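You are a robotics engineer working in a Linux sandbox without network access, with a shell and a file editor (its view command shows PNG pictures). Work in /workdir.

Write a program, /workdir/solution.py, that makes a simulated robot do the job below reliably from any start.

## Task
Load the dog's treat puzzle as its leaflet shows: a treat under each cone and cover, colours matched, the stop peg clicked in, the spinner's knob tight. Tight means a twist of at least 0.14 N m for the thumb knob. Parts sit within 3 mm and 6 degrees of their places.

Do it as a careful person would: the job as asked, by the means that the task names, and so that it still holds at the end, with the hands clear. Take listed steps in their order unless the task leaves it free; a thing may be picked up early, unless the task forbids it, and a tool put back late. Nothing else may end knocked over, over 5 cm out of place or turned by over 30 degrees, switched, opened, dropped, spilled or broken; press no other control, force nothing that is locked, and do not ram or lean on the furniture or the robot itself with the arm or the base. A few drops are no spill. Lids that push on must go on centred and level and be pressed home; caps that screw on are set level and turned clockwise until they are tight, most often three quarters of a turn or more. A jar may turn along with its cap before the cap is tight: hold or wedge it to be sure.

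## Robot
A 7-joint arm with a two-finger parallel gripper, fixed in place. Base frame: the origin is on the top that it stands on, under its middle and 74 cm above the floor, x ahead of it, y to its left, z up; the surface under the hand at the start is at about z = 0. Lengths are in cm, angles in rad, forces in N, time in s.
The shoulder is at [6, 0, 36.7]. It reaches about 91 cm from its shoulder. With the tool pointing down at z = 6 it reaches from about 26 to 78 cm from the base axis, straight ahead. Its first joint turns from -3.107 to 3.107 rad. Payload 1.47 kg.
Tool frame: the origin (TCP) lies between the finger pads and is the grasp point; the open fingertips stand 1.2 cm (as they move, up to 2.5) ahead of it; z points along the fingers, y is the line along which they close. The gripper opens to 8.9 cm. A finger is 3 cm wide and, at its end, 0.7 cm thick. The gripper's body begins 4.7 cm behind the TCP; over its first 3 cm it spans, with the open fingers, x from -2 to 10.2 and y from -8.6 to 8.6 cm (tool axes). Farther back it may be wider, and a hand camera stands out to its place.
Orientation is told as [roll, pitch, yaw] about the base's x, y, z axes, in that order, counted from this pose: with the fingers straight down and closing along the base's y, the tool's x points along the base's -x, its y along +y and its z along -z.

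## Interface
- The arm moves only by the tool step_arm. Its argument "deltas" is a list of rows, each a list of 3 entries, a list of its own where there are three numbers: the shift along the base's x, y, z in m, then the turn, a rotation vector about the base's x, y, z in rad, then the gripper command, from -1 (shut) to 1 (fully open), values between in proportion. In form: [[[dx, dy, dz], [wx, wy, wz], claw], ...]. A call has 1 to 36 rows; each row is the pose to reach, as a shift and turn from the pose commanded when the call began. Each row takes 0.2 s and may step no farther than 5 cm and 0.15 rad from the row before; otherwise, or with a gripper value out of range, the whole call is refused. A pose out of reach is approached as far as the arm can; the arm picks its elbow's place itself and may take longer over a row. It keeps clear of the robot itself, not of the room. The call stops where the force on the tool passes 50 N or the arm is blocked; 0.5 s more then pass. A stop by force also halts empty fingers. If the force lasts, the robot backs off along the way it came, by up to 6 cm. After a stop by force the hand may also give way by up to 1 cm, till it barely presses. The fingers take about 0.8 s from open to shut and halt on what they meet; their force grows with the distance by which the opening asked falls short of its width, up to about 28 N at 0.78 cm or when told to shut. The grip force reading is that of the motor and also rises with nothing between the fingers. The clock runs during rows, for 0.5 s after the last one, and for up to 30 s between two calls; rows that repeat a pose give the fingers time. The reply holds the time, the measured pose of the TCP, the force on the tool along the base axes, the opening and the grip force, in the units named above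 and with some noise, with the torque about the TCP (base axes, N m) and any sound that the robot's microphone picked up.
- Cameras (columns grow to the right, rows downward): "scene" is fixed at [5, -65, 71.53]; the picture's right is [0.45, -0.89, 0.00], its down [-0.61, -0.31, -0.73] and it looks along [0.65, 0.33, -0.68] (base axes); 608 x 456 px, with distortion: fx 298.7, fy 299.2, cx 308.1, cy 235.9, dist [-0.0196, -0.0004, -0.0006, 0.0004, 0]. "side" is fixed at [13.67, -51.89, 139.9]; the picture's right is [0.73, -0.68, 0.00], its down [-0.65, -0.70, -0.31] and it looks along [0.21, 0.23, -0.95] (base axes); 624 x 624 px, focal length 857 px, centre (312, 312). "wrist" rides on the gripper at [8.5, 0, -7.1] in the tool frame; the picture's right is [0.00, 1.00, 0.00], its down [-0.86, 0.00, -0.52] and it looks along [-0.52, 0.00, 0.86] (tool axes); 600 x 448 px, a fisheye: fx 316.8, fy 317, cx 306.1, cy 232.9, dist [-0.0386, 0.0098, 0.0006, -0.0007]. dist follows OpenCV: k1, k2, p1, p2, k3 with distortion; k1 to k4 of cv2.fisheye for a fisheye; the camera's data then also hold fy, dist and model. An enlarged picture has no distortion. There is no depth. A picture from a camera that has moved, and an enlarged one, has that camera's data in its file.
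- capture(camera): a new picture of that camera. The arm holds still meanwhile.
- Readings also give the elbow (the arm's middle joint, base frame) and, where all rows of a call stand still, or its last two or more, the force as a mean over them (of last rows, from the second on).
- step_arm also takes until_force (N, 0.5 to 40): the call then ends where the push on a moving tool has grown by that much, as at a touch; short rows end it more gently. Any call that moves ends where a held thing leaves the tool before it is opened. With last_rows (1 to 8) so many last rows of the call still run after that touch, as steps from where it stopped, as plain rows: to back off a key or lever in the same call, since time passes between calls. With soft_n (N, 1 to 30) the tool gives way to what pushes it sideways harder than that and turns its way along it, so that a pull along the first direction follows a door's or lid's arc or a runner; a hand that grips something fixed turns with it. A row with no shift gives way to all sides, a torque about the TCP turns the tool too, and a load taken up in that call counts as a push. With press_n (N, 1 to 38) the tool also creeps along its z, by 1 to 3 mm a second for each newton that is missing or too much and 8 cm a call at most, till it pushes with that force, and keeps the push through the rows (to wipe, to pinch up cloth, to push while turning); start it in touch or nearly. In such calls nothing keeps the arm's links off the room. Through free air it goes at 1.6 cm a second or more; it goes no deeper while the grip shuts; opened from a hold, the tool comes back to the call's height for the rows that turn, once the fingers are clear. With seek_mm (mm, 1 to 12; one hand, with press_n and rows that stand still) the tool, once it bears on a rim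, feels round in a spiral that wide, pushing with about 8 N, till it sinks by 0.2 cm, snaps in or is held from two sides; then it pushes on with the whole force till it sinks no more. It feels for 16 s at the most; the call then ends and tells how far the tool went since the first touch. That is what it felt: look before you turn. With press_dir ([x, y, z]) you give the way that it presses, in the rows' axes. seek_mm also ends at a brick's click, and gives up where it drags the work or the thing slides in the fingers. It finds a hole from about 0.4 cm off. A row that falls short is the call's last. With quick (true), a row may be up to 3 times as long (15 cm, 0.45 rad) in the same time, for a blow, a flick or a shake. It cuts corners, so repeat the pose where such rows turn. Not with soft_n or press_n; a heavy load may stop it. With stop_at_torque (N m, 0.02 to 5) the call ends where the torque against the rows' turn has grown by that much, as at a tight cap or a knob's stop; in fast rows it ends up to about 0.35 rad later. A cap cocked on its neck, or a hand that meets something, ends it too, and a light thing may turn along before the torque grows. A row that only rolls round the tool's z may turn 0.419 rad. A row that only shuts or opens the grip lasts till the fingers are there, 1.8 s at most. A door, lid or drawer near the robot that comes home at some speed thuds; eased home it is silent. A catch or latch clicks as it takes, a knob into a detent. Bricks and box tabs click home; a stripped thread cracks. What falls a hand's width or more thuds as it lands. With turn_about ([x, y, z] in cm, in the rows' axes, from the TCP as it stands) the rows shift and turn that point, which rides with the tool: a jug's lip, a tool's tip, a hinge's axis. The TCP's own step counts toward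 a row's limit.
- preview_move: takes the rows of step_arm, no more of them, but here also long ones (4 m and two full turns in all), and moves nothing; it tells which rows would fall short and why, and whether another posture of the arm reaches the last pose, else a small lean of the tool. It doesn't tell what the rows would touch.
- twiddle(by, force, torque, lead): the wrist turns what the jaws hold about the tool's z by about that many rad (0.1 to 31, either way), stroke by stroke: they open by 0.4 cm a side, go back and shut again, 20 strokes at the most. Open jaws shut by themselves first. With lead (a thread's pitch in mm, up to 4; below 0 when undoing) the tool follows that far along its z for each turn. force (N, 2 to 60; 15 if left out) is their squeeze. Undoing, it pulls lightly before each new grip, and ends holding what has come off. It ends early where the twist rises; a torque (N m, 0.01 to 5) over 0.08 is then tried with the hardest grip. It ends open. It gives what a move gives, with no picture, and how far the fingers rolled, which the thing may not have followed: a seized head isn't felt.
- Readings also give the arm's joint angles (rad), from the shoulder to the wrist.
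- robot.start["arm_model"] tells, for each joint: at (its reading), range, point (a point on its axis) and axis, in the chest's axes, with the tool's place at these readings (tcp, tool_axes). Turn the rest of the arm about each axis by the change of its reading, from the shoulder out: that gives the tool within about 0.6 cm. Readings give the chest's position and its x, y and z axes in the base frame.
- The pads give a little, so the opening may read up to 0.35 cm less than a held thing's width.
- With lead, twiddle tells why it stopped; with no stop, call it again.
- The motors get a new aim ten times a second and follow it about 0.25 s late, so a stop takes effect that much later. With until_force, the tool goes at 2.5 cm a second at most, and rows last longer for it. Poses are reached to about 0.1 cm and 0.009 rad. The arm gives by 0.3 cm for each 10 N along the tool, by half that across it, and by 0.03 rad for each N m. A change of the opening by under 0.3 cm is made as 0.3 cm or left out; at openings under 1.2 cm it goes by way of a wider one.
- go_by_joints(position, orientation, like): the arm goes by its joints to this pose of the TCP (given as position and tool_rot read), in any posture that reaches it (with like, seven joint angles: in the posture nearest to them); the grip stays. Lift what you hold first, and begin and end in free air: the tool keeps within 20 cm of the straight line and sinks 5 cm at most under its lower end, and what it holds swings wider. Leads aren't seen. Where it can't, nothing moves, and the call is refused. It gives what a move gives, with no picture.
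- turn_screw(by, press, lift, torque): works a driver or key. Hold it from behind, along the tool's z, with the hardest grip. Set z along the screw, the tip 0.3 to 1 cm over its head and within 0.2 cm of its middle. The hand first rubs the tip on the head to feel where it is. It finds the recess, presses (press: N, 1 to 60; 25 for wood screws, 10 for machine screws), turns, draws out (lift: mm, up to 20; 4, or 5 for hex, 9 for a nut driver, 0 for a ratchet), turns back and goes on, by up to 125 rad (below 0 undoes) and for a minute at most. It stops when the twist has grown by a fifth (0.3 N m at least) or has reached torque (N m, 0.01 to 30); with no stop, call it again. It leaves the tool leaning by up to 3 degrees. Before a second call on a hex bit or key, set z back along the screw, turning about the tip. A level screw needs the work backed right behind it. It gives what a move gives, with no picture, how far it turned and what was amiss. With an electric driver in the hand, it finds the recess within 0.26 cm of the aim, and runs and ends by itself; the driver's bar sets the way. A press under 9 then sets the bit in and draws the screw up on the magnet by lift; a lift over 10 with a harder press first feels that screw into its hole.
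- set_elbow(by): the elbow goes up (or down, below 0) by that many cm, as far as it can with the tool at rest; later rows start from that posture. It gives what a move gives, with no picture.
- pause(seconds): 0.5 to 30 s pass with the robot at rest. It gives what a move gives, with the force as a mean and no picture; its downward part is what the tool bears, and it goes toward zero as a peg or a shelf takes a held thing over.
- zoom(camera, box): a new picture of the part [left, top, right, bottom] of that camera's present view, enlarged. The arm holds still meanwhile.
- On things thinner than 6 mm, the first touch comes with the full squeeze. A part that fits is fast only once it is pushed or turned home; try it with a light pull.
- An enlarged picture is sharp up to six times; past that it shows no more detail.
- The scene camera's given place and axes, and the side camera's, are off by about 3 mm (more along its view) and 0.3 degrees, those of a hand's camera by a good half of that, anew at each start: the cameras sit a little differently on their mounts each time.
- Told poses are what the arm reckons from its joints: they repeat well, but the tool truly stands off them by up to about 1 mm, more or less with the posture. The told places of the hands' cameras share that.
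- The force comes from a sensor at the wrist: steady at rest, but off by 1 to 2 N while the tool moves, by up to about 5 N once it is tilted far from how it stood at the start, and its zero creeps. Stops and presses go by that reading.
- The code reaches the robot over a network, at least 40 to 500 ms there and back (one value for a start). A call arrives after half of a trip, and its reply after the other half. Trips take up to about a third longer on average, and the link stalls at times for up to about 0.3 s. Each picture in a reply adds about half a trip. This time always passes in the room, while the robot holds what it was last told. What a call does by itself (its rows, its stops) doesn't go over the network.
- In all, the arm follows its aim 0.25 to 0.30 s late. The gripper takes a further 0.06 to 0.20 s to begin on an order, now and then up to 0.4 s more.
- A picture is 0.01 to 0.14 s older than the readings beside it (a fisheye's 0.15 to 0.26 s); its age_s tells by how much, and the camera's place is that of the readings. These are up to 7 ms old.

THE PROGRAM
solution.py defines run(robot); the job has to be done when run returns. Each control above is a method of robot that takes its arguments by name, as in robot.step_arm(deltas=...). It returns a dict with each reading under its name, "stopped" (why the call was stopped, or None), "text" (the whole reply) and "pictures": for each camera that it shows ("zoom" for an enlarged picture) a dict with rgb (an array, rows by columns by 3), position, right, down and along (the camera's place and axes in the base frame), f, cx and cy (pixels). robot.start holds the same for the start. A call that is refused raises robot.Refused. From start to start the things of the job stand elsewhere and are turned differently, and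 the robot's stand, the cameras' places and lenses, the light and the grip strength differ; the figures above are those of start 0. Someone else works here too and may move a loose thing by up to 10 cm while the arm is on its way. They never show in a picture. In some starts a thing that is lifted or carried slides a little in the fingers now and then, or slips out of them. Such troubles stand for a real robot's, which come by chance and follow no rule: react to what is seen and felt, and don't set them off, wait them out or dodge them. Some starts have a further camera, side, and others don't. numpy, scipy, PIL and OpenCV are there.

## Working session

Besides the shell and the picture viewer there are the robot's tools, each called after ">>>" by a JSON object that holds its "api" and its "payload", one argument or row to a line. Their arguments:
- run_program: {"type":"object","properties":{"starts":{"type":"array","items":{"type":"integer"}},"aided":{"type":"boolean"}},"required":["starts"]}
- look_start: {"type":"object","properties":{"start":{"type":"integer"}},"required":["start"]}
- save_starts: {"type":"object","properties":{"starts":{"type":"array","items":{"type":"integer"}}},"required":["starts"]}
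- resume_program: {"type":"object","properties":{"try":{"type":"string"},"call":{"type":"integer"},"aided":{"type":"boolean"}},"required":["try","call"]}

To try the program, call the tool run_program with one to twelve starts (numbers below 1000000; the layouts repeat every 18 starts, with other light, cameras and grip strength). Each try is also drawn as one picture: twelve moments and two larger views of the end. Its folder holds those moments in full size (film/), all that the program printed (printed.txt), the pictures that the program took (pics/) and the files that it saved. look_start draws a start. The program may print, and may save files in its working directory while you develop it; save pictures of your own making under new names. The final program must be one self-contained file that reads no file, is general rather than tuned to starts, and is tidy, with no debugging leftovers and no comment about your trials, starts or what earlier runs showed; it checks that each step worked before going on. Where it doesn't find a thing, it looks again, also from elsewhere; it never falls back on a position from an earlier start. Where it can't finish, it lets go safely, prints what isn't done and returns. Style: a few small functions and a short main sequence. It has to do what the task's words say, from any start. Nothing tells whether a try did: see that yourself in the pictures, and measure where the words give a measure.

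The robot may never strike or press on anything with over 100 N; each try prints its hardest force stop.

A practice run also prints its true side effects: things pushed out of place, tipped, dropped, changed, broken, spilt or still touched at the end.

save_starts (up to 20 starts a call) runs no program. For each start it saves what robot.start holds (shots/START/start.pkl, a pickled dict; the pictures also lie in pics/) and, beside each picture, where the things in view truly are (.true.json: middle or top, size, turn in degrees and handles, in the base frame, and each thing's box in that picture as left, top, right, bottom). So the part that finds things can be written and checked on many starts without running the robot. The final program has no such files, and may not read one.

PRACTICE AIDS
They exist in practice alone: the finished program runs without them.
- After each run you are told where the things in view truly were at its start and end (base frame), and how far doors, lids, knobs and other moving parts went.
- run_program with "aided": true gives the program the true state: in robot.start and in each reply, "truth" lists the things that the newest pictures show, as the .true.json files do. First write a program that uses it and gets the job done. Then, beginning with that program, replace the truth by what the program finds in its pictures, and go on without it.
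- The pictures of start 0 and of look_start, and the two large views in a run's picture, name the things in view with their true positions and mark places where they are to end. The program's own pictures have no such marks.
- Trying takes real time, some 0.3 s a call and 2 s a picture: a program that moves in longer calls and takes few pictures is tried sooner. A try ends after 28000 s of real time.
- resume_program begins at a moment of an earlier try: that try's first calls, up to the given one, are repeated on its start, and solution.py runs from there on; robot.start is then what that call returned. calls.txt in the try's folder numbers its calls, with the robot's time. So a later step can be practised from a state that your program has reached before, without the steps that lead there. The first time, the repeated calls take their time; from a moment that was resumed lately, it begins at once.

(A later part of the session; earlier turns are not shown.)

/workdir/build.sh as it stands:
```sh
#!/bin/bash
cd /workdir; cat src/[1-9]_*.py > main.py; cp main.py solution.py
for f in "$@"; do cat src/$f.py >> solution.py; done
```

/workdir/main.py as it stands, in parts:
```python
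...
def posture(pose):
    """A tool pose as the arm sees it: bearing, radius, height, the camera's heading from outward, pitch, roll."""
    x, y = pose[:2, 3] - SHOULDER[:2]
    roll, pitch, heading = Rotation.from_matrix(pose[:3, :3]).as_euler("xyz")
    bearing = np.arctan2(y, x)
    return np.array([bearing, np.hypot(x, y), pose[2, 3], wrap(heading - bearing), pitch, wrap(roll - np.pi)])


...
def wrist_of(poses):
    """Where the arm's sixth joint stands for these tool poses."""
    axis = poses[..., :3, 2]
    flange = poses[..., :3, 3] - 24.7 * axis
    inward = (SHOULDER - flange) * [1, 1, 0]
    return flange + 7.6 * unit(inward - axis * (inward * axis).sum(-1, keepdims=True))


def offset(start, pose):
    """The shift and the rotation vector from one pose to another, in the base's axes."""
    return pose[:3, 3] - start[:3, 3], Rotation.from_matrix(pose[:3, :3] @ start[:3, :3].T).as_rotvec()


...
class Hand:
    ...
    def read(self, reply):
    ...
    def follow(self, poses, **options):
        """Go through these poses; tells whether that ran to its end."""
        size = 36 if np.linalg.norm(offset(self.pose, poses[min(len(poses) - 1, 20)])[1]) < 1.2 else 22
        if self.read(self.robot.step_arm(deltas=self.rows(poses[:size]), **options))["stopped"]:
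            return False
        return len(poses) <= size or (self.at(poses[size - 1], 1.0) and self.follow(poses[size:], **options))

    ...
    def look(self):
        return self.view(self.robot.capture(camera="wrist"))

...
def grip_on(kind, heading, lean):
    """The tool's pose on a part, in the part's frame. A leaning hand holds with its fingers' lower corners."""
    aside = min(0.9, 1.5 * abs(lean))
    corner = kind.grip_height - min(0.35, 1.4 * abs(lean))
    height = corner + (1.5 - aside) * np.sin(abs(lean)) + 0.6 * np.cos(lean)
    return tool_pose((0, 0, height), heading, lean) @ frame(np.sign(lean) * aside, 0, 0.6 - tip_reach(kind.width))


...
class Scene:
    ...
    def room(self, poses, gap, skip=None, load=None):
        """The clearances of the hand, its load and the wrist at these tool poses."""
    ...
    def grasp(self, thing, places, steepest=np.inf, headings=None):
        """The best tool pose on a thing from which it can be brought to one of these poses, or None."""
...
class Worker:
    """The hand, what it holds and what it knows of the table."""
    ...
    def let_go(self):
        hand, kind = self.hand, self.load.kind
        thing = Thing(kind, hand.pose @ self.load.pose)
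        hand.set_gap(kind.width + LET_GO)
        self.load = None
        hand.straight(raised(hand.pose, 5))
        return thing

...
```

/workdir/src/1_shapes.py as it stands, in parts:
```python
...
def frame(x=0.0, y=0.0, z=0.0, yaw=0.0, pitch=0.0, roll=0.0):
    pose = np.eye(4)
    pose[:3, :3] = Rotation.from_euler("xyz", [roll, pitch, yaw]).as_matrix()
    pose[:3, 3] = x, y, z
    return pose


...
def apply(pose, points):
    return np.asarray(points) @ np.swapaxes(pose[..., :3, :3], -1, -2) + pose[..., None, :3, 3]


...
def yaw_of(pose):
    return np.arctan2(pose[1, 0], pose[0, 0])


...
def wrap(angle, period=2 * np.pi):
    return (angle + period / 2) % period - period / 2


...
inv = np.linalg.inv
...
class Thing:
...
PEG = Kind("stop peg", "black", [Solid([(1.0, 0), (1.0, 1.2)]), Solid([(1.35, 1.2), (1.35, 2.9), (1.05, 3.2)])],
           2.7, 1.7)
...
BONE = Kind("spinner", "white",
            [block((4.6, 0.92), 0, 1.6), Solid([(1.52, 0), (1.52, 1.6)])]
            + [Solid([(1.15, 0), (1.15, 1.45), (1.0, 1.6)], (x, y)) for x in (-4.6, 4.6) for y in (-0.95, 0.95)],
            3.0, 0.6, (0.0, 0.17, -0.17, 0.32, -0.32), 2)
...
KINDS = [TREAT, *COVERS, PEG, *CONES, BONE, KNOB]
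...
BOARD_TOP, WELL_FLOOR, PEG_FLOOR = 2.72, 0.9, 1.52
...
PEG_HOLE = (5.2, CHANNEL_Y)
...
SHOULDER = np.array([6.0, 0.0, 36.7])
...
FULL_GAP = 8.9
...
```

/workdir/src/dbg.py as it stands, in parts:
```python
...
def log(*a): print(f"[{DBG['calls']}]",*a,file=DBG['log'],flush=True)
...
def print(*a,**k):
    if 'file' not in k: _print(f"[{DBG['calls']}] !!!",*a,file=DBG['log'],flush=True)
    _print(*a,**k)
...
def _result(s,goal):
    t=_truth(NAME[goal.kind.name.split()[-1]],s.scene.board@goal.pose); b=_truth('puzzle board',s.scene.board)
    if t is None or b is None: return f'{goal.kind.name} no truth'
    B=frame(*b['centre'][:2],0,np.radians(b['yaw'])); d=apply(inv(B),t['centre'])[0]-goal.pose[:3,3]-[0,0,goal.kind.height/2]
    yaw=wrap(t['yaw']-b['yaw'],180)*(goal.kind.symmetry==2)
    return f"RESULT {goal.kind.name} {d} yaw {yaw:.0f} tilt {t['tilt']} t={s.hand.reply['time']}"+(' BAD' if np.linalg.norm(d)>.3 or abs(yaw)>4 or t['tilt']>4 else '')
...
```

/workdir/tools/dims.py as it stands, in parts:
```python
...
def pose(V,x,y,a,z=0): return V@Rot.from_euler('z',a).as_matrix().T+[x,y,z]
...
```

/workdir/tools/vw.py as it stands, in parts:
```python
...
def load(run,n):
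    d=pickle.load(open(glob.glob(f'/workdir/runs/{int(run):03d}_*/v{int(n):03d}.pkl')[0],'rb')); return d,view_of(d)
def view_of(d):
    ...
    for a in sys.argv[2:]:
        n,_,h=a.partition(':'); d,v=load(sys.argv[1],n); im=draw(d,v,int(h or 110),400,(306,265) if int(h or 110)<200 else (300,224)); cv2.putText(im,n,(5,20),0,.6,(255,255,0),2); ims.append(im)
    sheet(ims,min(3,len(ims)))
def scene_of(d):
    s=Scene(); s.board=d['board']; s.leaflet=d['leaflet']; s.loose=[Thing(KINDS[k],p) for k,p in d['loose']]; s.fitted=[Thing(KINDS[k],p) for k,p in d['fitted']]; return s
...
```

>>> {"api": "run_program", "payload": {
  "starts": [1,2,3,4],
  "aided": true
}}

```text
start 1: the program ran to its end; ended at 445 s after 269 calls; force stops 0; side effects: none; picture: runs/019_start1/film.png
truly, at the start (base frame, cm): puzzle board middle [21.6, -42.6, 2.8], turned -97.0 degrees; liver treat middle [3.1, -30.0, 0.8], turned -83.0 degrees; liver treat middle [7.5, -19.2, 0.8], turned -70.0 degrees; liver treat middle [20.7, -4.5, 0.8], turned -6.0 degrees; liver treat middle [14.1, -20.3, 0.8], turned 31.0 degrees; liver treat middle [22.5, -18.7, 0.8], turned 35.0 degrees; wooden cone middle [39.1, -15.5, 2.6], turned -104.0 degrees; wooden cone middle [26.5, -7.8, 2.6], turned -106.0 degrees; wooden cone middle [31.3, -19.4, 2.6], turned -64.0 degrees; sliding cover middle [5.7, -77.4, 1.7], turned -103.0 degrees; sliding cover middle [2.8, -62.1, 1.7], turned -98.0 degrees; bone spinner middle [31.2, -68.0, 0.8], turned -74.0 degrees; stop peg middle [24.1, -68.1, 1.6], turned -75.0 degrees; thumb knob middle [15.8, -75.8, 1.4], turned -108.0 degrees
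truly, at the end (base frame, cm): puzzle board middle [21.6, -42.6, 2.8], turned -97.0 degrees; liver treat middle [29.8, -31.9, 1.7], turned -38.0 degrees; liver treat middle [28.5, -40.9, 1.7], turned -50.0 degrees; liver treat middle [23.4, -35.7, 1.7], turned 6.0 degrees; liver treat middle [16.0, -38.0, 1.7], turned 95.0 degrees; liver treat middle [17.1, -30.1, 1.7], turned 73.0 degrees; wooden cone middle [39.1, -15.5, 2.6], turned -104.0 degrees; wooden cone middle [25.9, -11.4, 1.8], turned -121.0 degrees; wooden cone middle [23.6, -35.8, 5.3], turned -97.0 degrees; sliding cover middle [16.8, -30.4, 4.4], turned -96.0 degrees; sliding cover middle [15.8, -38.5, 4.4], turned -97.0 degrees; bone spinner middle [31.2, -68.0, 0.8], turned -74.0 degrees; stop peg middle [14.9, -47.0, 3.1], turned 0.0 degrees; thumb knob middle [15.8, -75.8, 1.4], turned -108.0 degrees
Trying again: the blue cone slipped out of the fingers.
Trying again: the blue cone could not be picked up.
Trying again: the blue cone could not be picked up.
Stopped: the blue cone could not be picked up. Not in place: blue cone, red cone, spinner, thumb knob.

start 2: the program ran to its end; ended at 337 s after 197 calls; force stops 0; side effects: none; picture: runs/019_start2/film.png
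truly, at the start (base frame, cm): puzzle board middle [48.4, 21.4, 2.8], turned 11.0 degrees; liver treat middle [26.9, 17.3, 0.8], turned 11.0 degrees; liver treat middle [21.9, 18.3, 0.8], turned 57.0 degrees; liver treat middle [15.3, 22.4, 0.8], turned 95.0 degrees; liver treat middle [26.8, 26.6, 0.8], turned 109.0 degrees; liver treat middle [15.9, 28.0, 0.8], turned 149.0 degrees; wooden cone middle [16.8, 37.9, 2.6], turned 11.0 degrees; wooden cone middle [7.8, 33.8, 2.6], turned -14.0 degrees; wooden cone middle [24.7, 34.0, 2.6], turned -16.0 degrees; sliding cover middle [82.7, 10.5, 1.7], turned -23.0 degrees; sliding cover middle [71.0, 18.2, 1.7], turned 11.0 degrees; bone spinner middle [75.7, 34.5, 0.8], turned -1.0 degrees; stop peg middle [71.2, 25.2, 1.6], turned 1.0 degrees; thumb knob middle [76.4, 27.6, 1.4], turned 13.0 degrees; puzzle leaflet middle [53.9, 51.7, 13.3], turned -8.0 degrees
truly, at the end (base frame, cm): puzzle board middle [48.4, 21.4, 2.8], turned 11.0 degrees; liver treat middle [46.1, 14.7, 1.7], turned 94.0 degrees; liver treat middle [41.2, 21.4, 1.7], turned 36.0 degrees; liver treat middle [35.9, 26.0, 1.7], turned 109.0 degrees; liver treat middle [38.3, 13.3, 1.7], turned -119.0 degrees; liver treat middle [44.6, 27.6, 1.7], turned 98.0 degrees; wooden cone middle [35.8, 26.1, 5.3], turned -20.0 degrees; wooden cone middle [44.6, 27.7, 5.3], turned -67.0 degrees; wooden cone middle [41.3, 21.4, 5.3], turned -53.0 degrees; sliding cover middle [38.4, 13.3, 4.4], turned 10.0 degrees; sliding cover middle [46.2, 14.8, 4.4], turned 10.0 degrees; bone spinner middle [75.7, 34.5, 0.8], turned -1.0 degrees; stop peg middle [54.6, 16.3, 3.1], turned 86.0 degrees; thumb knob middle [76.4, 27.6, 1.4], turned 13.0 degrees;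 puzzle leaflet middle [53.9, 51.7, 13.3], turned -8.0 degrees
Trying again: there is no way to grip the spinner.
Trying again: there is no way to grip the spinner.
Trying again: there is no way to grip the spinner.
Stopped: there is no way to grip the spinner. Not in place: spinner, thumb knob.

start 3: the program ran to its end; ended at 346 s after 205 calls; force stops 0; side effects: none; picture: runs/019_start3/film.png
truly, at the start (base frame, cm): puzzle board middle [52.9, -16.3, 2.8], turned -42.0 degrees; liver treat middle [29.9, -19.1, 0.8], turned -34.0 degrees; liver treat middle [25.4, -4.3, 0.8], turned -26.0 degrees; liver treat middle [24.4, -16.1, 0.8], turned 13.0 degrees; liver treat middle [27.8, -11.0, 0.8], turned 40.0 degrees; liver treat middle [34.9, -5.6, 0.8], turned 90.0 degrees; wooden cone middle [32.9, 14.1, 2.6], turned -45.0 degrees; wooden cone middle [35.6, 21.1, 2.6], turned -30.0 degrees; wooden cone middle [43.2, 9.5, 2.6], turned -43.0 degrees; sliding cover middle [57.9, -45.8, 1.7], turned -81.0 degrees; sliding cover middle [64.5, -37.1, 1.7], turned -66.0 degrees; bone spinner middle [81.6, -27.1, 0.8], turned -28.0 degrees; stop peg middle [70.1, -27.2, 1.6], turned -15.0 degrees; thumb knob middle [70.6, -43.4, 1.4], turned -82.0 degrees; puzzle leaflet middle [80.8, -4.0, 13.3], turned -44.0 degrees
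truly, at the end (base frame, cm): puzzle board middle [52.9, -16.3, 2.8], turned -42.0 degrees; liver treat middle [46.1, -18.5, 1.7], turned 51.0 degrees; liver treat middle [48.6, -10.6, 1.7], turned -23.0 degrees; liver treat middle [49.0, -3.4, 1.7], turned 58.0 degrees; liver treat middle [40.2, -13.3, 1.7], turned 101.0 degrees; liver treat middle [55.6, -9.6, 1.7], turned 88.0 degrees; wooden cone middle [49.0, -3.5, 5.3], turned -73.0 degrees; wooden cone middle [55.6, -9.6, 5.3], turned -82.0 degrees; wooden cone middle [48.6, -10.7, 5.3], turned -67.0 degrees; sliding cover middle [40.2, -13.2, 4.4], turned -42.0 degrees; sliding cover middle [46.2, -18.5, 4.4], turned -42.0 degrees; bone spinner middle [81.6, -27.1, 0.8], turned -28.0 degrees; stop peg middle [52.5, -24.5, 3.7], turned 59.0 degrees; thumb knob middle [70.6, -43.4, 1.4], turned -82.0 degrees; puzzle leaflet middle [80.8, -4.0, 13.3], turned -44.0 degrees
Trying again: the treat slipped out of the fingers.
Trying again: there is no way to grip the spinner.
Trying again: there is no way to grip the spinner.
Trying again: there is no way to grip the spinner.
Stopped: there is no way to grip the spinner. Not in place: spinner, thumb knob.

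start 4: the program ran to its end; ended at 502 s after 342 calls; force stops 0; side effects: none; picture: runs/019_start4/film.png
truly, at the start (base frame, cm): puzzle board middle [56.2, -12.6, 2.8], turned -53.0 degrees; liver treat middle [29.5, -13.3, 0.8], turned -58.0 degrees; liver treat middle [25.4, -6.2, 0.8], turned -9.0 degrees; liver treat middle [28.9, 12.0, 0.8], turned 15.0 degrees; liver treat middle [32.0, -6.0, 0.8], turned 58.0 degrees; liver treat middle [34.4, 1.0, 0.8], turned 103.0 degrees; wooden cone middle [37.3, 10.5, 2.6], turned -34.0 degrees; wooden cone middle [32.1, 19.3, 2.6], turned -41.0 degrees; wooden cone middle [43.2, 5.3, 2.6], turned -54.0 degrees; sliding cover middle [69.6, -44.1, 1.7], turned -9.0 degrees; sliding cover middle [58.7, -42.0, 1.7], turned -56.0 degrees; bone spinner middle [80.4, -29.5, 0.8], turned -50.0 degrees; stop peg middle [69.9, -30.3, 1.6], turned -32.0 degrees; thumb knob middle [64.5, -37.1, 1.4], turned -40.0 degrees; puzzle leaflet middle [76.8, 4.0, 13.3], turned -50.0 degrees
truly, at the end (base frame, cm): puzzle board middle [56.2, -12.6, 2.8], turned -53.0 degrees; liver treat middle [54.7, 0.5, 1.7], turned -28.0 degrees; liver treat middle [52.9, -6.5, 1.7], turned 5.0 degrees; liver treat middle [44.5, -7.3, 1.7], turned 26.0 degrees; liver treat middle [49.1, -13.3, 1.7], turned 102.0 degrees; liver treat middle [60.2, -6.5, 1.7], turned 87.0 degrees; wooden cone middle [54.7, 0.7, 5.3], turned -67.0 degrees; wooden cone middle [60.2, -6.5, 5.3], turned -104.0 degrees; wooden cone middle [53.0, -6.3, 5.3], turned -65.0 degrees; sliding cover middle [44.4, -7.2, 4.4], turned -53.0 degrees; sliding cover middle [49.2, -13.6, 4.4], turned -53.0 degrees; bone spinner middle [64.9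, -16.7, 3.5], turned -52.0 degrees; stop peg middle [54.4, -20.5, 3.1], turned -29.0 degrees; thumb knob middle [64.5, -37.1, 1.4], turned -40.0 degrees; puzzle leaflet middle [76.8, 4.0, 13.3], turned -50.0 degrees
Trying again: the thumb knob could not be picked up.
Trying again: the thumb knob could not be picked up.
Trying again: the thumb knob could not be picked up.
Stopped: the thumb knob could not be picked up. Not in place: thumb knob.
```

```bash
cd /workdir; ls runs/019_start1 | head -8; cut -c1-190 runs/019_start1/log.txt | grep -v "stopped in row .*: touch" | head -130
```

```text
calls.txt
film
film.png
log.txt
pics
printed.txt
solution.py
v003.pkl
[13] survey: mount [-0.06 -0.19  0.3 ] [-0.12  0.04  0.04] board err [-0.01  0.11] 0.5 leaflet [ 50.36 -53.31] -92
    treat [  2.83 -29.65] 6.4 err [-0.27  0.35  0.  ]
    green cover [  2.83 -61.84] 6.3 err [ 0.03  0.26 -0.02] yaw 1.1
    stop peg [ 16.44 -72.44] 3.0 err [-7.66 -4.34  0.  ]
    stop peg [ 30.   -61.19] 2.4 err [5.9  6.91 0.  ]
    stop peg [ 47.87 -28.72] 1.9 err [23.77 39.38  0.  ]
    thumb knob [ 15.76 -75.68] 6.0 err [-0.04  0.12  0.  ]
    yellow cover [  5.79 -76.89] 5.2 err [ 0.09  0.51 -0.02] yaw 88.5
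    stop peg [ 24.02 -68.  ] 6.6 err [-0.08  0.1   0.  ]
    spinner [ 31.29 -67.81] 6.1 err [0.09 0.19 0.  ] yaw 0.5
    treat [20.56 -4.26] 6.8 err [-0.14  0.24  0.  ]
    treat [ 22.32 -18.54] 7.5 err [-0.18  0.16  0.  ]
    treat [  7.17 -18.99] 6.5 err [-0.33  0.21  0.  ]
    treat [ 13.89 -20.14] 7.0 err [-0.21  0.16  0.  ]
    purple cone [ 31.23 -19.3 ] 6.7 err [-0.07  0.1   0.  ]
    blue cone [26.29 -7.67] 6.2 err [-0.21  0.13  0.  ]
    red cone [ 39.04 -15.52] 4.0 err [-0.06 -0.02  0.  ]
[16] measure: treat  (n71 s1.00 e0.021) err [-0.13  0.08  0.  ]
[20] pick: treat True gap 2.38 f 6.9 r25 psi 0.1 lean -8 t=44.8
[22] check_load: (n20 s0.65 e0.126)  err [-0.1   0.04  0.01]
[22] check_board: (n254 s0.86 e0.059) err [0.02 0.06] 0.6
[24] lower: 0.01 (tool z 5.6)
[27] confirm: RESULT treat [-0.26  0.22  0.  ] yaw -0 tilt 0 t=54.2 BAD
[30] measure: treat  (n71 s1.00 e0.029) err [-0.09  0.11  0.  ]
[34] pick: treat True gap 2.41 f 5.7 r22 psi 0.0 lean -15 t=66.6
[36] check_load: (n10 s0.32 e0.229)  err [-0.18  0.09  0.02]
[36] check_board: (n280 s0.91 e0.040) err [-0.06  0.07] 0.4
[38] lower: 0.02 (tool z 6.5)
[41] confirm: RESULT treat [-0.38  0.08  0.  ] yaw 0 tilt 0 t=76.8 BAD
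[45] measure: treat  (n71 s1.00 e0.014) err [-0.07 -0.05  0.  ]
[49] pick: treat True gap 2.41 f 6.2 r15 psi -1.8 lean 56 t=93.6
[51] check_load: (n25 s0.52 e0.163)  err [-0.01 -0.07  0.03]
[51] check_board: (n322 s0.99 e0.033) err [-0.08  0.  ] 0.3
[53] lower: 0.03 (tool z 7.0)
[56] confirm: RESULT treat [-0.07 -0.25  0.  ] yaw -0 tilt 0 t=104.9
[59] measure: treat  (n73 s1.00 e0.025) err [-0.06  0.15  0.  ]
[63] pick: treat True gap 2.41 f 6.5 r19 psi -0.0 lean -22 t=119.3
[65] check_load: (n25 s0.64 e0.142)  err [-0.02  0.06  0.06]
[65] check_board: (n437 s0.96 e0.041) err [-0.04  0.09] 0.6
[67] lower: 0.02 (tool z 7.2)
[70] confirm: RESULT treat [-0.03 -0.16  0.  ] yaw 0 tilt 0 t=129.8
[73] measure: treat  (n71 s1.00 e0.027) err [-0.05  0.05  0.  ]
[77] pick: treat True gap 2.41 f 6.2 r30 psi -0.0 lean -0 t=142.7
[79] check_load: (n24 s0.73 e0.096)  err [ 0.04  0.01 -0.01]
[79] check_board: (n469 s0.87 e0.057) err [-0.07  0.05] 0.4
[81] lower: 0.01 (tool z 6.5)
[84] confirm: RESULT treat [-0.12  0.03  0.  ] yaw 0 tilt 0 t=152.9
[87] measure: yellow cover  (n73 s0.53 e0.122)(n108 s0.78 e0.069) err [-0.06 -0.03 -0.02] yaw -0.1
[87] pick: yellow cover False gap 4.22 f 0.0 r77 psi -0.3 lean 22 t=159.5
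[90] measure: yellow cover  (n126 s0.91 e0.059)(n79 s0.57 e0.112) err [-0.14  0.01 -0.02] yaw -0.3
[94] pick: yellow cover True gap 2.21 f 23.7 r77 psi -0.2 lean 22 t=169.5
[96] check_load: (n47 s0.68 e0.108)  err [-0.04  0.    0.43] yaw 0.3
[96] check_board: (n78 s1.00 e0.023) err [-0.09  0.04] 0.6
[98] lower: 0.46 (tool z 7.2)
[103] measure: yellow cover  (n137 s0.99 e0.027)(n71 s0.52 e0.148) err [ 0.    0.16 -0.  ] yaw 0.5
[111] confirm: RESULT yellow cover [ 0.08 -0.04  0.01] yaw 1 tilt 0 t=201.8
[114] measure: green cover  (n136 s1.00 e0.030)(n78 s0.57 e0.122) err [-0.05  0.04 -0.02] yaw -0.2
[118] pick: green cover True gap 2.21 f 24.6 r62 psi -0.1 lean -0 t=214.9
[120] check_load: (n70 s0.82 e0.072)  err [ 0.02  0.02 -0.05] yaw 0.3
[120] check_board: (n169 s0.91 e0.040) err [-0.05 -0.02] 0.5
[122] lower: -0.02 (tool z 7.2)
[127] measure: green cover  (n110 s0.80 e0.077)(n69 s0.50 e0.136) err [-0.16  0.15 -0.  ] yaw -0.1
[134] confirm: RESULT green cover [ 0.14 -0.06  0.01] yaw 1 tilt 0 t=243.7
[137] measure: stop peg  (n69 s0.86 e0.051) err [-0.14 -0.02  0.  ]
[141] pick: stop peg True gap 2.67 f 23.7 r70 psi -0.1 lean -0 t=256.1
[143] check_load: (n44 s1.00 e0.034)  err [ 0.04 -0.02 -0.  ]
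[143] check_board: (n278 s0.96 e0.039) err [-0.02  0.1 ] 0.4
[145] lower: 0.93 (tool z 5.8)
[150]   > heard: snap F [-1.8, 11.8, 33.8] M [0.64, -0.22, -0.02] gap 2.67
[153] confirm: RESULT stop peg [-0.02  0.09 -0.02] yaw -0 tilt 0 t=278.4
[156] measure: purple cone  (n107 s0.89 e0.050) err [-0.12  0.03  0.  ]
[160] pick: purple cone True gap 2.77 f 24.0 r32 psi 0.1 lean -0 t=291.0
[162] check_load: (n69 s0.83 e0.078)  err [-0.    0.07  0.  ]
[162] check_board: (n418 s0.95 e0.034) err [-0.12  0.08] 0.2
[164] lower: 0.00 (tool z 8.4)
[167] confirm: RESULT purple cone [ 0.01 -0.04 -0.02] yaw 0 tilt 0 t=301.3
[170] measure: blue cone  (n139 s1.00 e0.036) err [-0.13  0.02  0.  ]
[174] pick: blue cone True gap 2.71 f 27.5 r22 psi -0.1 lean -15 t=314.3
[175]   > stopped in row 7: the held thing left the tool F [-0.5, -0.4, -0.3] M [0.06, -0.01, -0.01] gap 1.75
[175] travel TROUBLE the blue cone slipped out of the fingers 
[175] !!! Trying again: the blue cone slipped out of the fingers.
[192] measure: blue cone  (n96 s0.71 e0.106) err [ 0.54 -0.42  0.7 ] TILT 104
[197] pick: blue cone False gap 4.75 f 0.0 r24 psi 0.0 lean -8 t=362.8
[200] measure: blue cone MISSING (n68 s0.49 e0.145) err [ 0.44 -0.62  0.8 ] TILT 104
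[200] pick: blue cone False gap 4.75 f 0.0 r24 psi 0.0 lean -15 t=365.1
[203] measure: blue cone MISSING (n72 s0.51 e0.147) err [ 0.69 -0.46  0.8 ] TILT 104
[203] pick: blue cone False gap 4.75 f 0.0 r24 psi -0.0 lean -15 t=368.0
[206] measure: blue cone  (n88 s0.63 e0.127) err [ 0.46 -0.34  0.8 ] TILT 104
[211] pick: blue cone False gap 4.75 f 0.2 r24 psi 0.1 lean -15 t=379.0
[214] measure: blue cone  (n87 s0.63 e0.134) err [ 0.57 -0.35  0.8 ] TILT 104
[219] pick: blue cone False gap 4.79 f 0.0 r24 psi 0.1 lean -15 t=389.7
[222] measure: blue cone MISSING (n73 s0.53 e0.142) err [ 0.57 -0.45  0.8 ] TILT 104
[222] pick: blue cone False gap 4.79 f 0.1 r24 psi 0.1 lean -15 t=392.0
[222] !!! Trying again: the blue cone could not be picked up.
[225] measure: blue cone MISSING (n71 s0.51 e0.148) err [ 0.79 -0.34  0.8 ] TILT 104
[225] pick: blue cone False gap 4.79 f 0.1 r24 psi -0.0 lean -15 t=394.8
[228] measure: blue cone  (n85 s0.63 e0.123) err [ 0.66 -0.15  0.8 ] TILT 104
[233] pick: blue cone False gap 4.85 f 0.0 r24 psi -0.1 lean -8 t=406.5
[236] measure: blue cone MISSING (n67 s0.48 e0.159) err [ 0.56 -0.35  0.7 ] TILT 104
[236] pick: blue cone False gap 4.85 f 0.1 r24 psi -0.1 lean -15 t=408.8
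[239] measure: blue cone MISSING (n64 s0.46 e0.157) err [ 0.66 -0.49  0.7 ] TILT 104
[239] pick: blue cone False gap 4.85 f 0.1 r24 psi -0.1 lean -15 t=411.6
[242] measure: blue cone MISSING (n77 s0.55 e0.142) err [ 0.67 -0.32  0.7 ] TILT 104
[242] pick: blue cone False gap 4.85 f 0.0 r24 psi -0.0 lean -15 t=414.4
[245] measure: blue cone MISSING (n73 s0.53 e0.148) err [ 0.69 -0.08  0.7 ] TILT 104
[245] pick: blue cone False gap 4.85 f 0.1 r24 psi -0.0 lean -15 t=417.4
[245] !!! Trying again: the blue cone could not be picked up.
[248] measure: blue cone MISSING (n70 s0.50 e0.154) err [ 0.7  -0.14  0.7 ] TILT 104
[248] pick: blue cone False gap 4.85 f 0.1 r24 psi -0.1 lean -15 t=420.4
[251] measure: blue cone  (n87 s0.63 e0.128) err [ 0.59 -0.27  0.7 ] TILT 104
[256] pick: blue cone False gap 4.85 f 0.1 r24 psi 0.1 lean -15 t=431.8
[259] measure: blue cone MISSING (n68 s0.49 e0.149) err [ 0.59 -0.47  0.8 ] TILT 104
[259] pick: blue cone False gap 4.85 f 0.1 r24 psi 0.1 lean -15 t=434.1
[262] measure: blue cone MISSING (n78 s0.56 e0.140) err [ 0.86 -0.35  0.8 ] TILT 104
[262] pick: blue cone False gap 4.85 f 0.0 r24 psi 0.0 lean -15 t=436.9
[265] measure: blue cone MISSING (n68 s0.49 e0.154) err [ 0.72 -0.08  0.8 ] TILT 104
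[265] pick: blue cone False gap 4.85 f 0.1 r24 psi -0.1 lean -15 t=439.7
[268] measure: blue cone MISSING (n81 s0.58 e0.150) err [ 0.68 -0.04  0.8 ] TILT 104
[268] pick: blue cone False gap 4.85 f 0.1 r24 psi -0.0 lean -15 t=442.7
[268] !!! Stopped: the blue cone could not be picked up. Not in place: blue cone, red cone, spinner, thumb knob.
[269] cpu 19
```

```bash
cd /workdir && cat > tools/lg.sh <<'E'
#!/bin/bash
# lg.sh RUN_startS [from [to]] : full log between calls
awk -v a=${2:-0} -v b=${3:-9999} '{ if (match($0,/^\[[0-9-]+\]/)) n=substr($0,2,RLENGTH-2)+0; if (n>=a && n<=b) print }' /workdir/runs/*$1/log.txt | grep -v "> stopped in row .*: touch" | cut -c1-200
E
cat > tools/sm.sh <<'E'
#!/bin/bash
# sm.sh RUN : unusual lines
for d in /workdir/runs/*$1*; do echo "== $(basename $d)"; grep -E "BAD|TROUBLE|!!!|MOVED|MISSING|False|heard|left the|FLIP|unflip|TILT|twist|limit|blocked|short" $d/log.txt | cut -c1-${W:-170} | head -${N:-25}; done
E
chmod +x tools/*.sh; for s in 2 3 4; do tools/sm.sh 019_start$s; done; tools/lg.sh 019_start3 128 150; tools/lg.sh 019_start4 225 275
```

```text
== 019_start2
[88] pick: yellow cover False gap 4.24 f 0.1 r77 psi -0.6 lean 22 t=152.8
[96] travel: FLIPPED [ 0.32 53.15 11.11 -0.14 -0.52  0.  ] q [-1.98 -0.67  2.46  2.15  1.86  0.16 -1.31]
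[104] unflip: q [ 0.45 -0.5   0.02  2.64  0.01  0.5  -0.01]
[151]   > heard: snap F [-5.7, 0.7, 10.9] M [-0.08, 0.2, 0.01] gap 2.68
[196] pick TROUBLE there is no way to grip the spinner 
[196] !!! Trying again: there is no way to grip the spinner.
[196] pick TROUBLE there is no way to grip the spinner 
[196] !!! Trying again: there is no way to grip the spinner.
[196] pick TROUBLE there is no way to grip the spinner 
[196] !!! Trying again: there is no way to grip the spinner.
[196] pick TROUBLE there is no way to grip the spinner 
[196] !!! Stopped: there is no way to grip the spinner. Not in place: spinner, thumb knob.
== 019_start3
[21]   > stopped in row 5: the held thing left the tool F [0.3, 0.1, -0.3] M [-0.04, 0.05, -0.01] gap 2.24
[21] pick TROUBLE the treat slipped out of the fingers (n71 s1.00 e0.025)
[21] !!! Trying again: the treat slipped out of the fingers.
[162] confirm: RESULT stop peg [-0.01 -0.16  0.58] yaw -0 tilt 5 t=276.2 BAD
[204] pick TROUBLE there is no way to grip the spinner 
[204] !!! Trying again: there is no way to grip the spinner.
[204] pick TROUBLE there is no way to grip the spinner 
[204] !!! Trying again: there is no way to grip the spinner.
[204] pick TROUBLE there is no way to grip the spinner 
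[204] !!! Trying again: there is no way to grip the spinner.
[204] pick TROUBLE there is no way to grip the spinner 
[204] !!! Stopped: there is no way to grip the spinner. Not in place: spinner, thumb knob.
== 019_start4
[151]   > heard: snap F [-8.1, 3.6, 23.0] M [0.09, 0.16, 0.01] gap 2.68
[176] pick: blue cone False gap 4.81 f 0.1 r32 psi -0.1 lean -0 t=297.8
[179] measure: blue cone MISSING (n0 s0.00 e0.300) err [ 4.3  -5.64  0.  ]
[179] pick: blue cone False gap 4.81 f 0.1 r32 psi -0.1 lean -0 t=300.0
[216] check_load: (n73 s0.99 e0.027) MOVED [0.01 0.05 0.01] [ 0.21  0.13 -3.66] err [ 0.05 -0.16  0.03] yaw -0.6
[218] check_load: (n69 s0.96 e0.031)  err [ 0.11 -0.15 -0.05] yaw -0.8 TILT 2
[226] measure: thumb knob MISSING (n52 s0.65 e0.110) err [-0.14 -0.18  0.  ]
[226] pick: thumb knob False gap 5.24 f 0.0 r69 psi 0.1 lean -0 t=374.1
[231] measure: thumb knob MISSING (n47 s0.57 e0.125) err [ 0.1  -0.26  0.  ]
[231] pick: thumb knob False gap 5.24 f 0.0 r69 psi -0.0 lean -0 t=379.5
[236] measure: thumb knob MISSING (n46 s0.58 e0.126) err [-0.14  0.06  0.  ]
[236] pick: thumb knob False gap 5.24 f 0.0 r69 psi -0.0 lean -0 t=385.0
[241] measure: thumb knob MISSING (n49 s0.60 e0.119) err [ 0.25 -0.11  0.  ]
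[241] pick: thumb knob False gap 5.24 f 0.0 r70 psi -0.0 lean -0 t=390.5
[246] measure: thumb knob MISSING (n51 s0.63 e0.124) err [ 0.19 -0.26  0.  ]
[246] pick: thumb knob False gap 5.24 f 0.0 r70 psi 0.0 lean -0 t=396.3
[251] measure: thumb knob MISSING (n57 s0.70 e0.094) err [0.08 0.01 0.  ]
[251] pick: thumb knob False gap 5.24 f 0.1 r69 psi -0.1 lean -0 t=401.7
[251] !!! Trying again: the thumb knob could not be picked up.
[256] measure: thumb knob MISSING (n54 s0.68 e0.106) err [-0.27 -0.09  0.  ]
[256] pick: thumb knob False gap 5.24 f 0.1 r69 psi -0.1 lean -0 t=407.1
[261] measure: thumb knob MISSING (n53 s0.65 e0.112) err [ 0.09 -0.04  0.  ]
[261] pick: thumb knob False gap 5.24 f 0.0 r69 psi -0.0 lean -0 t=412.6
[266] measure: thumb knob MISSING (n52 s0.64 e0.114) err [0.08 0.12 0.  ]
[266] pick: thumb knob False gap 5.24 f 0.1 r69 psi -0.1 lean -0 t=418.0
[128] check_load: (n66 s0.77 e0.083)  err [ 0.07  0.04 -0.02] yaw -0.2
[128] check_board: (n178 s0.92 e0.040) err [0.09 0.09] -0.3
[130] lower: 0.00 (tool z 7.1)
[135] measure: green cover  (n103 s0.75 e0.082)(n71 s0.52 e0.133) err [ 0.04  0.09 -0.  ] yaw 0.5
[142] confirm: RESULT green cover [-0.01  0.08  0.01] yaw 0 tilt 0 t=241.2
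[145] measure: stop peg  (n50 s0.63 e0.111) err [0.09 0.17 0.  ]
[149] pick: stop peg True gap 2.64 f 23.6 r69 psi -0.1 lean -0 t=252.8
[226] measure: thumb knob MISSING (n52 s0.65 e0.110) err [-0.14 -0.18  0.  ]
[226] pick: thumb knob False gap 5.24 f 0.0 r69 psi 0.1 lean -0 t=374.1
[231] measure: thumb knob MISSING (n47 s0.57 e0.125) err [ 0.1  -0.26  0.  ]
[231] pick: thumb knob False gap 5.24 f 0.0 r69 psi -0.0 lean -0 t=379.5
[236] measure: thumb knob MISSING (n46 s0.58 e0.126) err [-0.14  0.06  0.  ]
[236] pick: thumb knob False gap 5.24 f 0.0 r69 psi -0.0 lean -0 t=385.0
[241] measure: thumb knob MISSING (n49 s0.60 e0.119) err [ 0.25 -0.11  0.  ]
[241] pick: thumb knob False gap 5.24 f 0.0 r70 psi -0.0 lean -0 t=390.5
[246] measure: thumb knob MISSING (n51 s0.63 e0.124) err [ 0.19 -0.26  0.  ]
[246] pick: thumb knob False gap 5.24 f 0.0 r70 psi 0.0 lean -0 t=396.3
[251] measure: thumb knob MISSING (n57 s0.70 e0.094) err [0.08 0.01 0.  ]
[251] pick: thumb knob False gap 5.24 f 0.1 r69 psi -0.1 lean -0 t=401.7
[251] !!! Trying again: the thumb knob could not be picked up.
[256] measure: thumb knob MISSING (n54 s0.68 e0.106) err [-0.27 -0.09  0.  ]
[256] pick: thumb knob False gap 5.24 f 0.1 r69 psi -0.1 lean -0 t=407.1
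[261] measure: thumb knob MISSING (n53 s0.65 e0.112) err [ 0.09 -0.04  0.  ]
[261] pick: thumb knob False gap 5.24 f 0.0 r69 psi -0.0 lean -0 t=412.6
[266] measure: thumb knob MISSING (n52 s0.64 e0.114) err [0.08 0.12 0.  ]
[266] pick: thumb knob False gap 5.24 f 0.1 r69 psi -0.1 lean -0 t=418.0
[271] measure: thumb knob MISSING (n45 s0.57 e0.126) err [-0.27 -0.1   0.  ]
[271] pick: thumb knob False gap 5.24 f 0.0 r69 psi -0.1 lean -0 t=423.4
```

```bash
cd /workdir && sed -i "s|d=pickle.load(open(glob.glob(f'/workdir/runs/{int(run):03d}_\*/v{int(n):03d}.pkl')\[0\],'rb'))|run,_,st=str(run).partition('.'); d=pickle.load(open(glob.glob(f'/workdir/runs/{int(run):03d}_start{st or \"*\"}/v{int(n):03d}.pkl')[0],'rb'))|" tools/vw.py && python3 - <<'E'
p='/workdir/tools/vw.py'; s=open(p).read()
s=s.replace("n,_,h=a.partition(':'); d,v=load(sys.argv[1],n)","n,_,h=a.partition(':'); d,v=load(*n.split('/')) if '/' in n else load(sys.argv[1],n)")
open(p,'w').write(s)
E
tools/lg.sh 019_start3 149 163; tools/lg.sh 019_start4 170 190; OMP_NUM_THREADS=1 python3 tools/vw.py 19 19.4/226 19.4/266 19.1/192 19.1/27 19.1/56 19.3/162
```

```text
[149] pick: stop peg True gap 2.64 f 23.6 r69 psi -0.1 lean -0 t=252.8
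[151] check_load: (n45 s1.00 e0.032)  err [0.02 0.05 0.03]
[151] check_board: (n309 s0.97 e0.039) err [0.06 0.08] -0.3
[153] lower: 1.15 (tool z 5.7)
[162] confirm: RESULT stop peg [-0.01 -0.16  0.58] yaw -0 tilt 5 t=276.2 BAD
[171] measure: blue cone  (n116 s0.96 e0.056) err [-0.   -0.04  0.  ]
[176] pick: blue cone False gap 4.81 f 0.1 r32 psi -0.1 lean -0 t=297.8
[179] measure: blue cone MISSING (n0 s0.00 e0.300) err [ 4.3  -5.64  0.  ]
[179] pick: blue cone False gap 4.81 f 0.1 r32 psi -0.1 lean -0 t=300.0
[182] measure: blue cone  (n109 s0.92 e0.047) err [ 0.06 -0.03  0.  ]
[186] pick: blue cone True gap 2.75 f 20.3 r33 psi 0.1 lean -0 t=310.2
[188] check_load: (n74 s0.91 e0.058)  err [ 0.01 -0.01 -0.04]
[188] check_board: (n232 s0.91 e0.057) err [0.01 0.01] 0.1
[190] lower: -0.04 (tool z 8.4)
```

View /tmp/m.png

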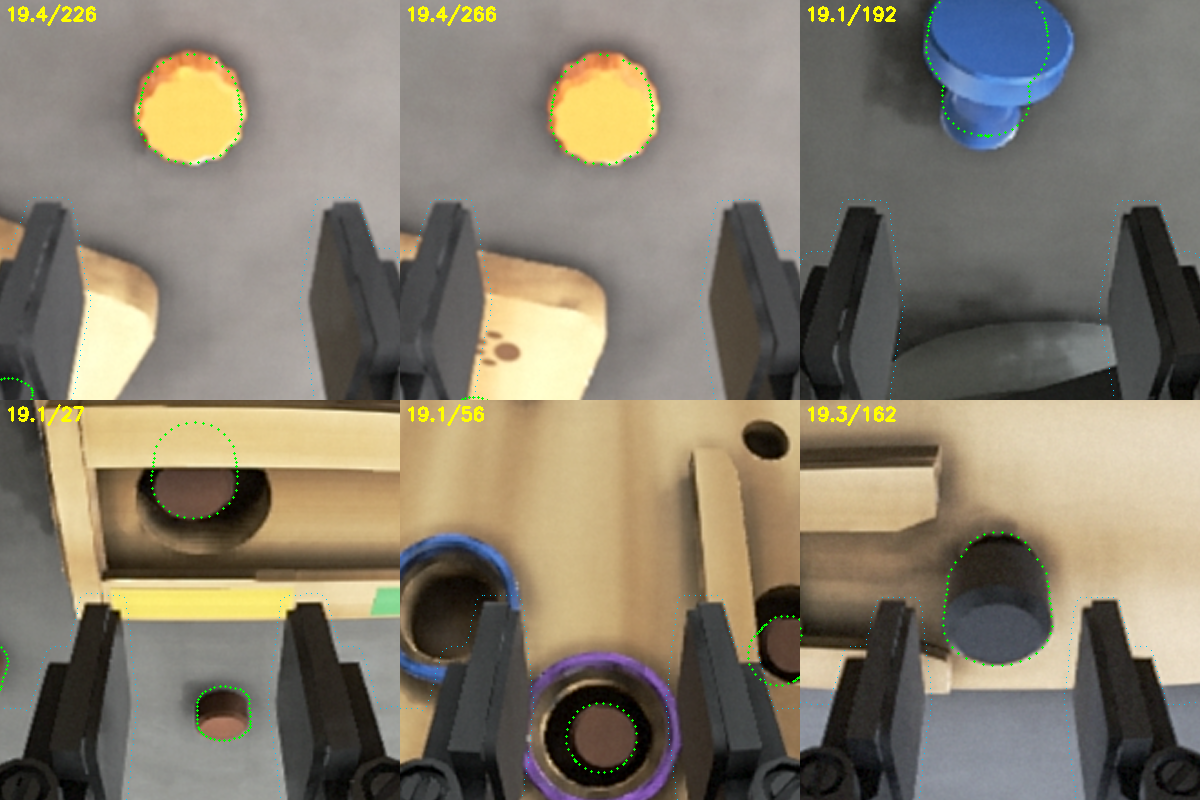

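```bash
cd /workdir
head -22 runs/019_start3/log.txt | cut -c1-150; head -1 runs/019_start2/log.txt; ls runs/019_start3/v2*; ls runs/019_start2/v19*; cat > /tmp/t.py <<'E'
import sys; sys.path[:0]=['/workdir','/workdir/tools']
from vw import *
np.set_printoptions(precision=2,suppress=True,linewidth=170)
for r,n in (('19.3',204),('19.2',196)):
    d,v=load(r,n); s=scene_of(d); th=[t for t in s.loose if t.kind is BONE][0]
    print(r,[(t.kind.name,t.pose[:2,3]) for t in s.loose],'bone in leaflet',apply(inv(s.leaflet),th.pose[:3,3]),np.degrees(yaw_of(th.pose)-yaw_of(s.leaflet)),'axis vs radial',np.degrees(wrap(yaw_of(th.pose)-posture(th.pose)[0],np.pi)))
    for lean in (30,37,44,50,56):
      for h in (0,.32,-.32):
        tools=th.pose@BONE.turns@grip_on(BONE,h,np.radians(lean)); i=np.argmin([abs(posture(t)[3]) for t in tools])
        print(lean,h,np.linalg.norm(wrist_of(tools[i])-SHOULDER).round(1),s.room(tools[i:i+1],5,th).min(1))
E
OMP_NUM_THREADS=1 python3 /tmp/t.py
```

```text
[14] survey: mount [ 0.03 -0.13 -0.25] [-0.13  0.07  0.03] board err [0.09 0.12] -0.3 leaflet [80.86 -3.61] -44
    treat [ 29.64 -18.99] 6.4 err [-0.26  0.11 -0.  ]
    yellow cover [ 58.04 -45.37] 3.9 err [ 0.14  0.43 -0.02] yaw 2.8
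    green cover [ 64.54 -36.83] 6.5 err [ 0.04  0.27 -0.02] yaw -0.6
    stop peg [62.11 11.68] 3.1 err [-7.99 38.88  0.  ]
    stop peg [ 70.12 -26.61] 4.2 err [0.02 0.59 0.  ]
    stop peg [ 82.11 -29.89] 2.0 err [12.01 -2.69  0.  ]
    spinner [ 81.81 -26.83] 7.2 err [0.21 0.27 0.  ] yaw 0.2
    thumb knob [ 70.94 -43.25] 2.9 err [0.34 0.15 0.  ]
    treat [34.89 -5.57] 7.5 err [-0.01  0.03 -0.  ]
    treat [ 27.74 -10.98] 6.9 err [-0.06  0.02  0.  ]
    treat [25.4  -4.27] 6.2 err [0.   0.03 0.  ]
    stop peg [ 63.18 -33.6 ] 2.9 err [-6.92 -6.4   0.  ]
    stop peg [12.64  1.97] 1.3 err [-57.46  29.17   0.  ]
    purple cone [43.31  9.57] 4.7 err [0.11 0.07 0.  ]
    blue cone [35.67 21.3 ] 5.0 err [0.07 0.2  0.  ]
    red cone [32.82 14.17] 6.0 err [-0.08  0.07  0.  ]
[17] measure: treat  (n71 s1.00 e0.025) err [ 0.03  0.07 -0.  ]
[21]   > stopped in row 5: the held thing left the tool F [0.3, 0.1, -0.3] M [-0.04, 0.05, -0.01] gap 2.24
[21] pick TROUBLE the treat slipped out of the fingers (n71 s1.00 e0.025)
[21] !!! Trying again: the treat slipped out of the fingers.
[24] measure: treat  (n71 s1.00 e0.026) err [0.09 0.07 0.  ]
[14] survey: mount [ 0.26 -0.17 -0.29] [-0.09 -0.   -0.09] board err [-0.04  0.09] -0.7 leaflet [53.87 51.89] -8
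runs/019_start3/v204.pkl
runs/019_start2/v191.pkl
runs/019_start2/v196.pkl
19.3 [('stop peg', array([62.11, 11.68])), ('stop peg', array([ 82.11, -29.89])), ('thumb knob', array([ 70.94, -43.25])), ('stop peg', array([ 63.18, -33.6 ])), ('stop peg', array([12.64,  1.97])), ('spinner', array([ 81.73, -26.9 ])), ('stop peg', array([61.62, 14.11]))] bone in leaflet [[ 16.69 -16.27   0.  ]] 195.4329700220571 axis vs radial -8.609613020118402
30 0 63.3 [ 0.46   inf  4.99  0.4    inf -1.04   inf   inf   inf   inf   inf   inf   inf   inf   inf   inf   inf   inf   inf   inf]
30 0.32 63.4 [ 0.46   inf  4.94  1.69   inf -1.04   inf   inf   inf   inf   inf   inf   inf   inf   inf   inf   inf   inf   inf   inf]
30 -0.32 64.3 [ 0.46   inf  4.83 -0.21   inf -0.79   inf   inf   inf   inf   inf   inf   inf   inf   inf   inf   inf   inf   inf   inf]
37 0 61.9 [ 0.44   inf  3.7   0.33   inf -1.15   inf   inf   inf   inf   inf   inf   inf   inf   inf   inf   inf   inf   inf  7.56]
37 0.32 62.0 [ 0.44   inf  3.7   1.83   inf -1.09   inf   inf   inf   inf   inf   inf   inf   inf   inf   inf   inf   inf   inf   inf]
37 -0.32 63.0 [ 0.44   inf  3.54 -0.55   inf -0.78   inf   inf   inf   inf   inf   inf   inf   inf   inf   inf   inf   inf   inf   inf]
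44 0 61.0 [ 0.42   inf  2.38  0.36   inf -0.98   inf   inf   inf   inf   inf   inf   inf   inf   inf   inf  9.36   inf   inf  4.57]
44 0.32 61.0 [ 0.42   inf  2.44  1.98   inf -1.03   inf   inf   inf   inf   inf   inf   inf   inf   inf   inf  8.76   inf   inf  6.38]
44 -0.32 62.0 [ 0.42   inf  2.21 -0.94   inf -0.71   inf   inf   inf   inf   inf   inf   inf   inf   inf   inf   inf   inf   inf  5.08]
50 0 60.6 [ 0.4    inf  1.36  0.38   inf -1.13   inf   inf   inf   inf   inf   inf   inf   inf   inf   inf  6.91  5.15  5.65  2.27]
50 0.32 60.6 [ 0.4    inf  1.48  1.94   inf -1.     inf   inf   inf   inf   inf   inf   inf   inf   inf   inf  6.24  3.57   inf  4.33]
50 -0.32 61.5 [ 0.4    inf  1.17 -1.03   inf -0.61   inf   inf   inf   inf   inf   inf   inf   inf   inf   inf   inf   inf  7.4   2.65]
56 0 60.6 [ 0.38   inf -0.08  0.34   inf -1.02   inf   inf   inf   inf   inf  6.79  6.48  4.01   inf   inf  4.53  3.    3.78  0.5 ]
56 0.32 60.6 [ 0.38   inf  0.33  1.84   inf -1.09   inf  4.72   inf   inf   inf  6.21   inf  5.61   inf   inf  4.    1.34  4.75  2.62]
56 -0.32 61.2 [ 0.38   inf  0.16 -1.04   inf -0.49   inf   inf   inf   inf   inf   inf  8.62  4.91   inf   inf   inf   inf  5.47  0.38]
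19.2 [('stop peg', array([69.8 , 35.26])), ('stop peg', array([29.56, 25.35])), ('thumb knob', array([76.46, 27.66])), ('spinner', array([75.62, 34.61]))] bone in leaflet [[ 23.99 -14.     0.  ]] 187.34709119453004 axis vs radial -27.284272837600682
30 0 61.8 [ 0.46   inf  5.09 -1.55  1.66   inf  1.04   inf   inf   inf   inf   inf   inf   inf   inf   inf   inf]
30 0.32 60.8 [ 0.46   inf  5.14 -0.96  1.16   inf  0.09   inf   inf   inf   inf   inf   inf   inf   inf   inf   inf]
30 -0.32 63.9 [ 0.46   inf  5.4  -0.85  1.66   inf  1.4    inf   inf   inf   inf   inf   inf   inf   inf   inf   inf]
37 0 60.5 [ 0.44   inf  3.8  -1.51  1.06   inf  1.1    inf   inf   inf   inf   inf   inf   inf   inf   inf   inf]
37 0.32 59.5 [ 0.44   inf  3.86 -0.78  0.76   inf  0.03   inf   inf   inf   inf   inf   inf   inf   inf   inf  7.73]
37 -0.32 62.9 [ 0.44   inf  4.26 -1.45  1.06   inf  1.45   inf   inf   inf   inf   inf   inf   inf   inf   inf   inf]
44 0 59.6 [ 0.42   inf  2.5  -1.57  0.38   inf  1.19   inf   inf   inf   inf   inf   inf   inf   inf   inf  5.36]
44 0.32 58.5 [ 0.42   inf  2.56 -0.84  0.3    inf  0.09   inf   inf   inf   inf   inf   inf  8.9    inf   inf  4.73]
44 -0.32 62.2 [ 0.42   inf  3.18 -1.88  0.38   inf  1.5    inf   inf   inf   inf   inf   inf   inf   inf   inf   inf]
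50 0 59.1 [ 0.4    inf  1.52 -1.52 -0.26   inf  1.26   inf   inf   inf   inf   inf   inf   inf   inf  7.51  2.95]
50 0.32 58.2 [ 0.4    inf  1.57 -0.73 -0.26   inf  0.06   inf   inf   inf   inf   inf   inf  6.46  4.74  5.46  2.42]
50 -0.32 61.9 [ 0.4    inf  2.44 -1.99 -0.26   inf  1.56   inf   inf   inf   inf   inf   inf   inf   inf   inf  6.32]
56 0 58.9 [ 0.38   inf  0.25 -1.75 -0.93   inf  1.35   inf   inf  8.76  5.14   inf   inf  8.51   inf  5.6   0.7 ]
56 0.32 58.2 [ 0.38   inf  0.2  -0.67 -0.93   inf  0.01   inf  6.41  6.32  4.12   inf   inf  4.16  2.63  3.55  0.64]
56 -0.32 61.8 [ 0.38   inf  1.69 -2.31 -0.93   inf  1.63   inf   inf   inf   inf   inf   inf   inf   inf 10.66  4.51]
```

```bash
cd /workdir && sed -n 148,165p runs/019_start3/calls.txt | cut -c1-150; cat > src/x_res.py <<'E'

def restore(robot,path,claw=None):
    d=pickle.load(open(path,'rb')); w=Worker(robot); s=w.scene; w.hand.mount=d['mount']; s.board=d['board']; s.leaflet=d['leaflet']
    s.loose=[Thing(KINDS[k],p,5) for k,p in d['loose']]; s.fitted=[Thing(KINDS[k],p) for k,p in d['fitted']]
    if d['load']: w.load=Thing(KINDS[d['load'][0]],d['load'][1]); k=w.load.kind; w.hand.claw=2*(k.width-k.squeeze)/FULL_GAP-1
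    else: w.hand.claw=2*w.hand.gap/FULL_GAP-1
    return w
E
cat > src/x_t.py <<'E'

def run(robot):
    w=restore(robot,'/workdir/runs/019_start3/v151.pkl'); h=w.hand; p0=h.pose
    def st(n): print(n,offset(p0,h.pose)[0],np.degrees(offset(p0,h.pose)[1]),h.reply['contact_force'],h.reply['moment'],[l for l in h.reply['text'].split('\n') if l.split(':')[0] not in ('time','position','tool_rot','contact_force','moment','finger_gap','grasp_force','joint angles','elbow','chest position','chest axes','mean force',"joints allow a turn about the tool's z of")])
    print(list(h.reply))
    for f in (10,20,30,38):
        h.follow([h.pose]*8,press_n=f,press_dir=[0,0,-1],seek_mm=3); st(f)
        if 'snap' in h.reply['text']: print(list(h.reply)); break
    w.let_go(); h.look(); print(_result(w,Thing(PEG,frame(*PEG_HOLE,PEG_FLOOR))))
E
./build.sh dbg x_res x_t
```

```text
148 251.0 s step_arm
149 252.8 s step_arm
150 256.2 s step_arm
151 256.2 s capture
152 257.5 s step_arm
153 259.7 s step_arm
154 261.9 s step_arm
155 264.0 s step_arm
156 266.2 s step_arm
157 268.3 s step_arm
158 270.5 s step_arm
159 272.6 s step_arm
160 274.6 s step_arm
161 276.2 s step_arm
162 276.2 s capture
163 277.5 s step_arm
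164 281.3 s step_arm
165 281.3 s capture
```

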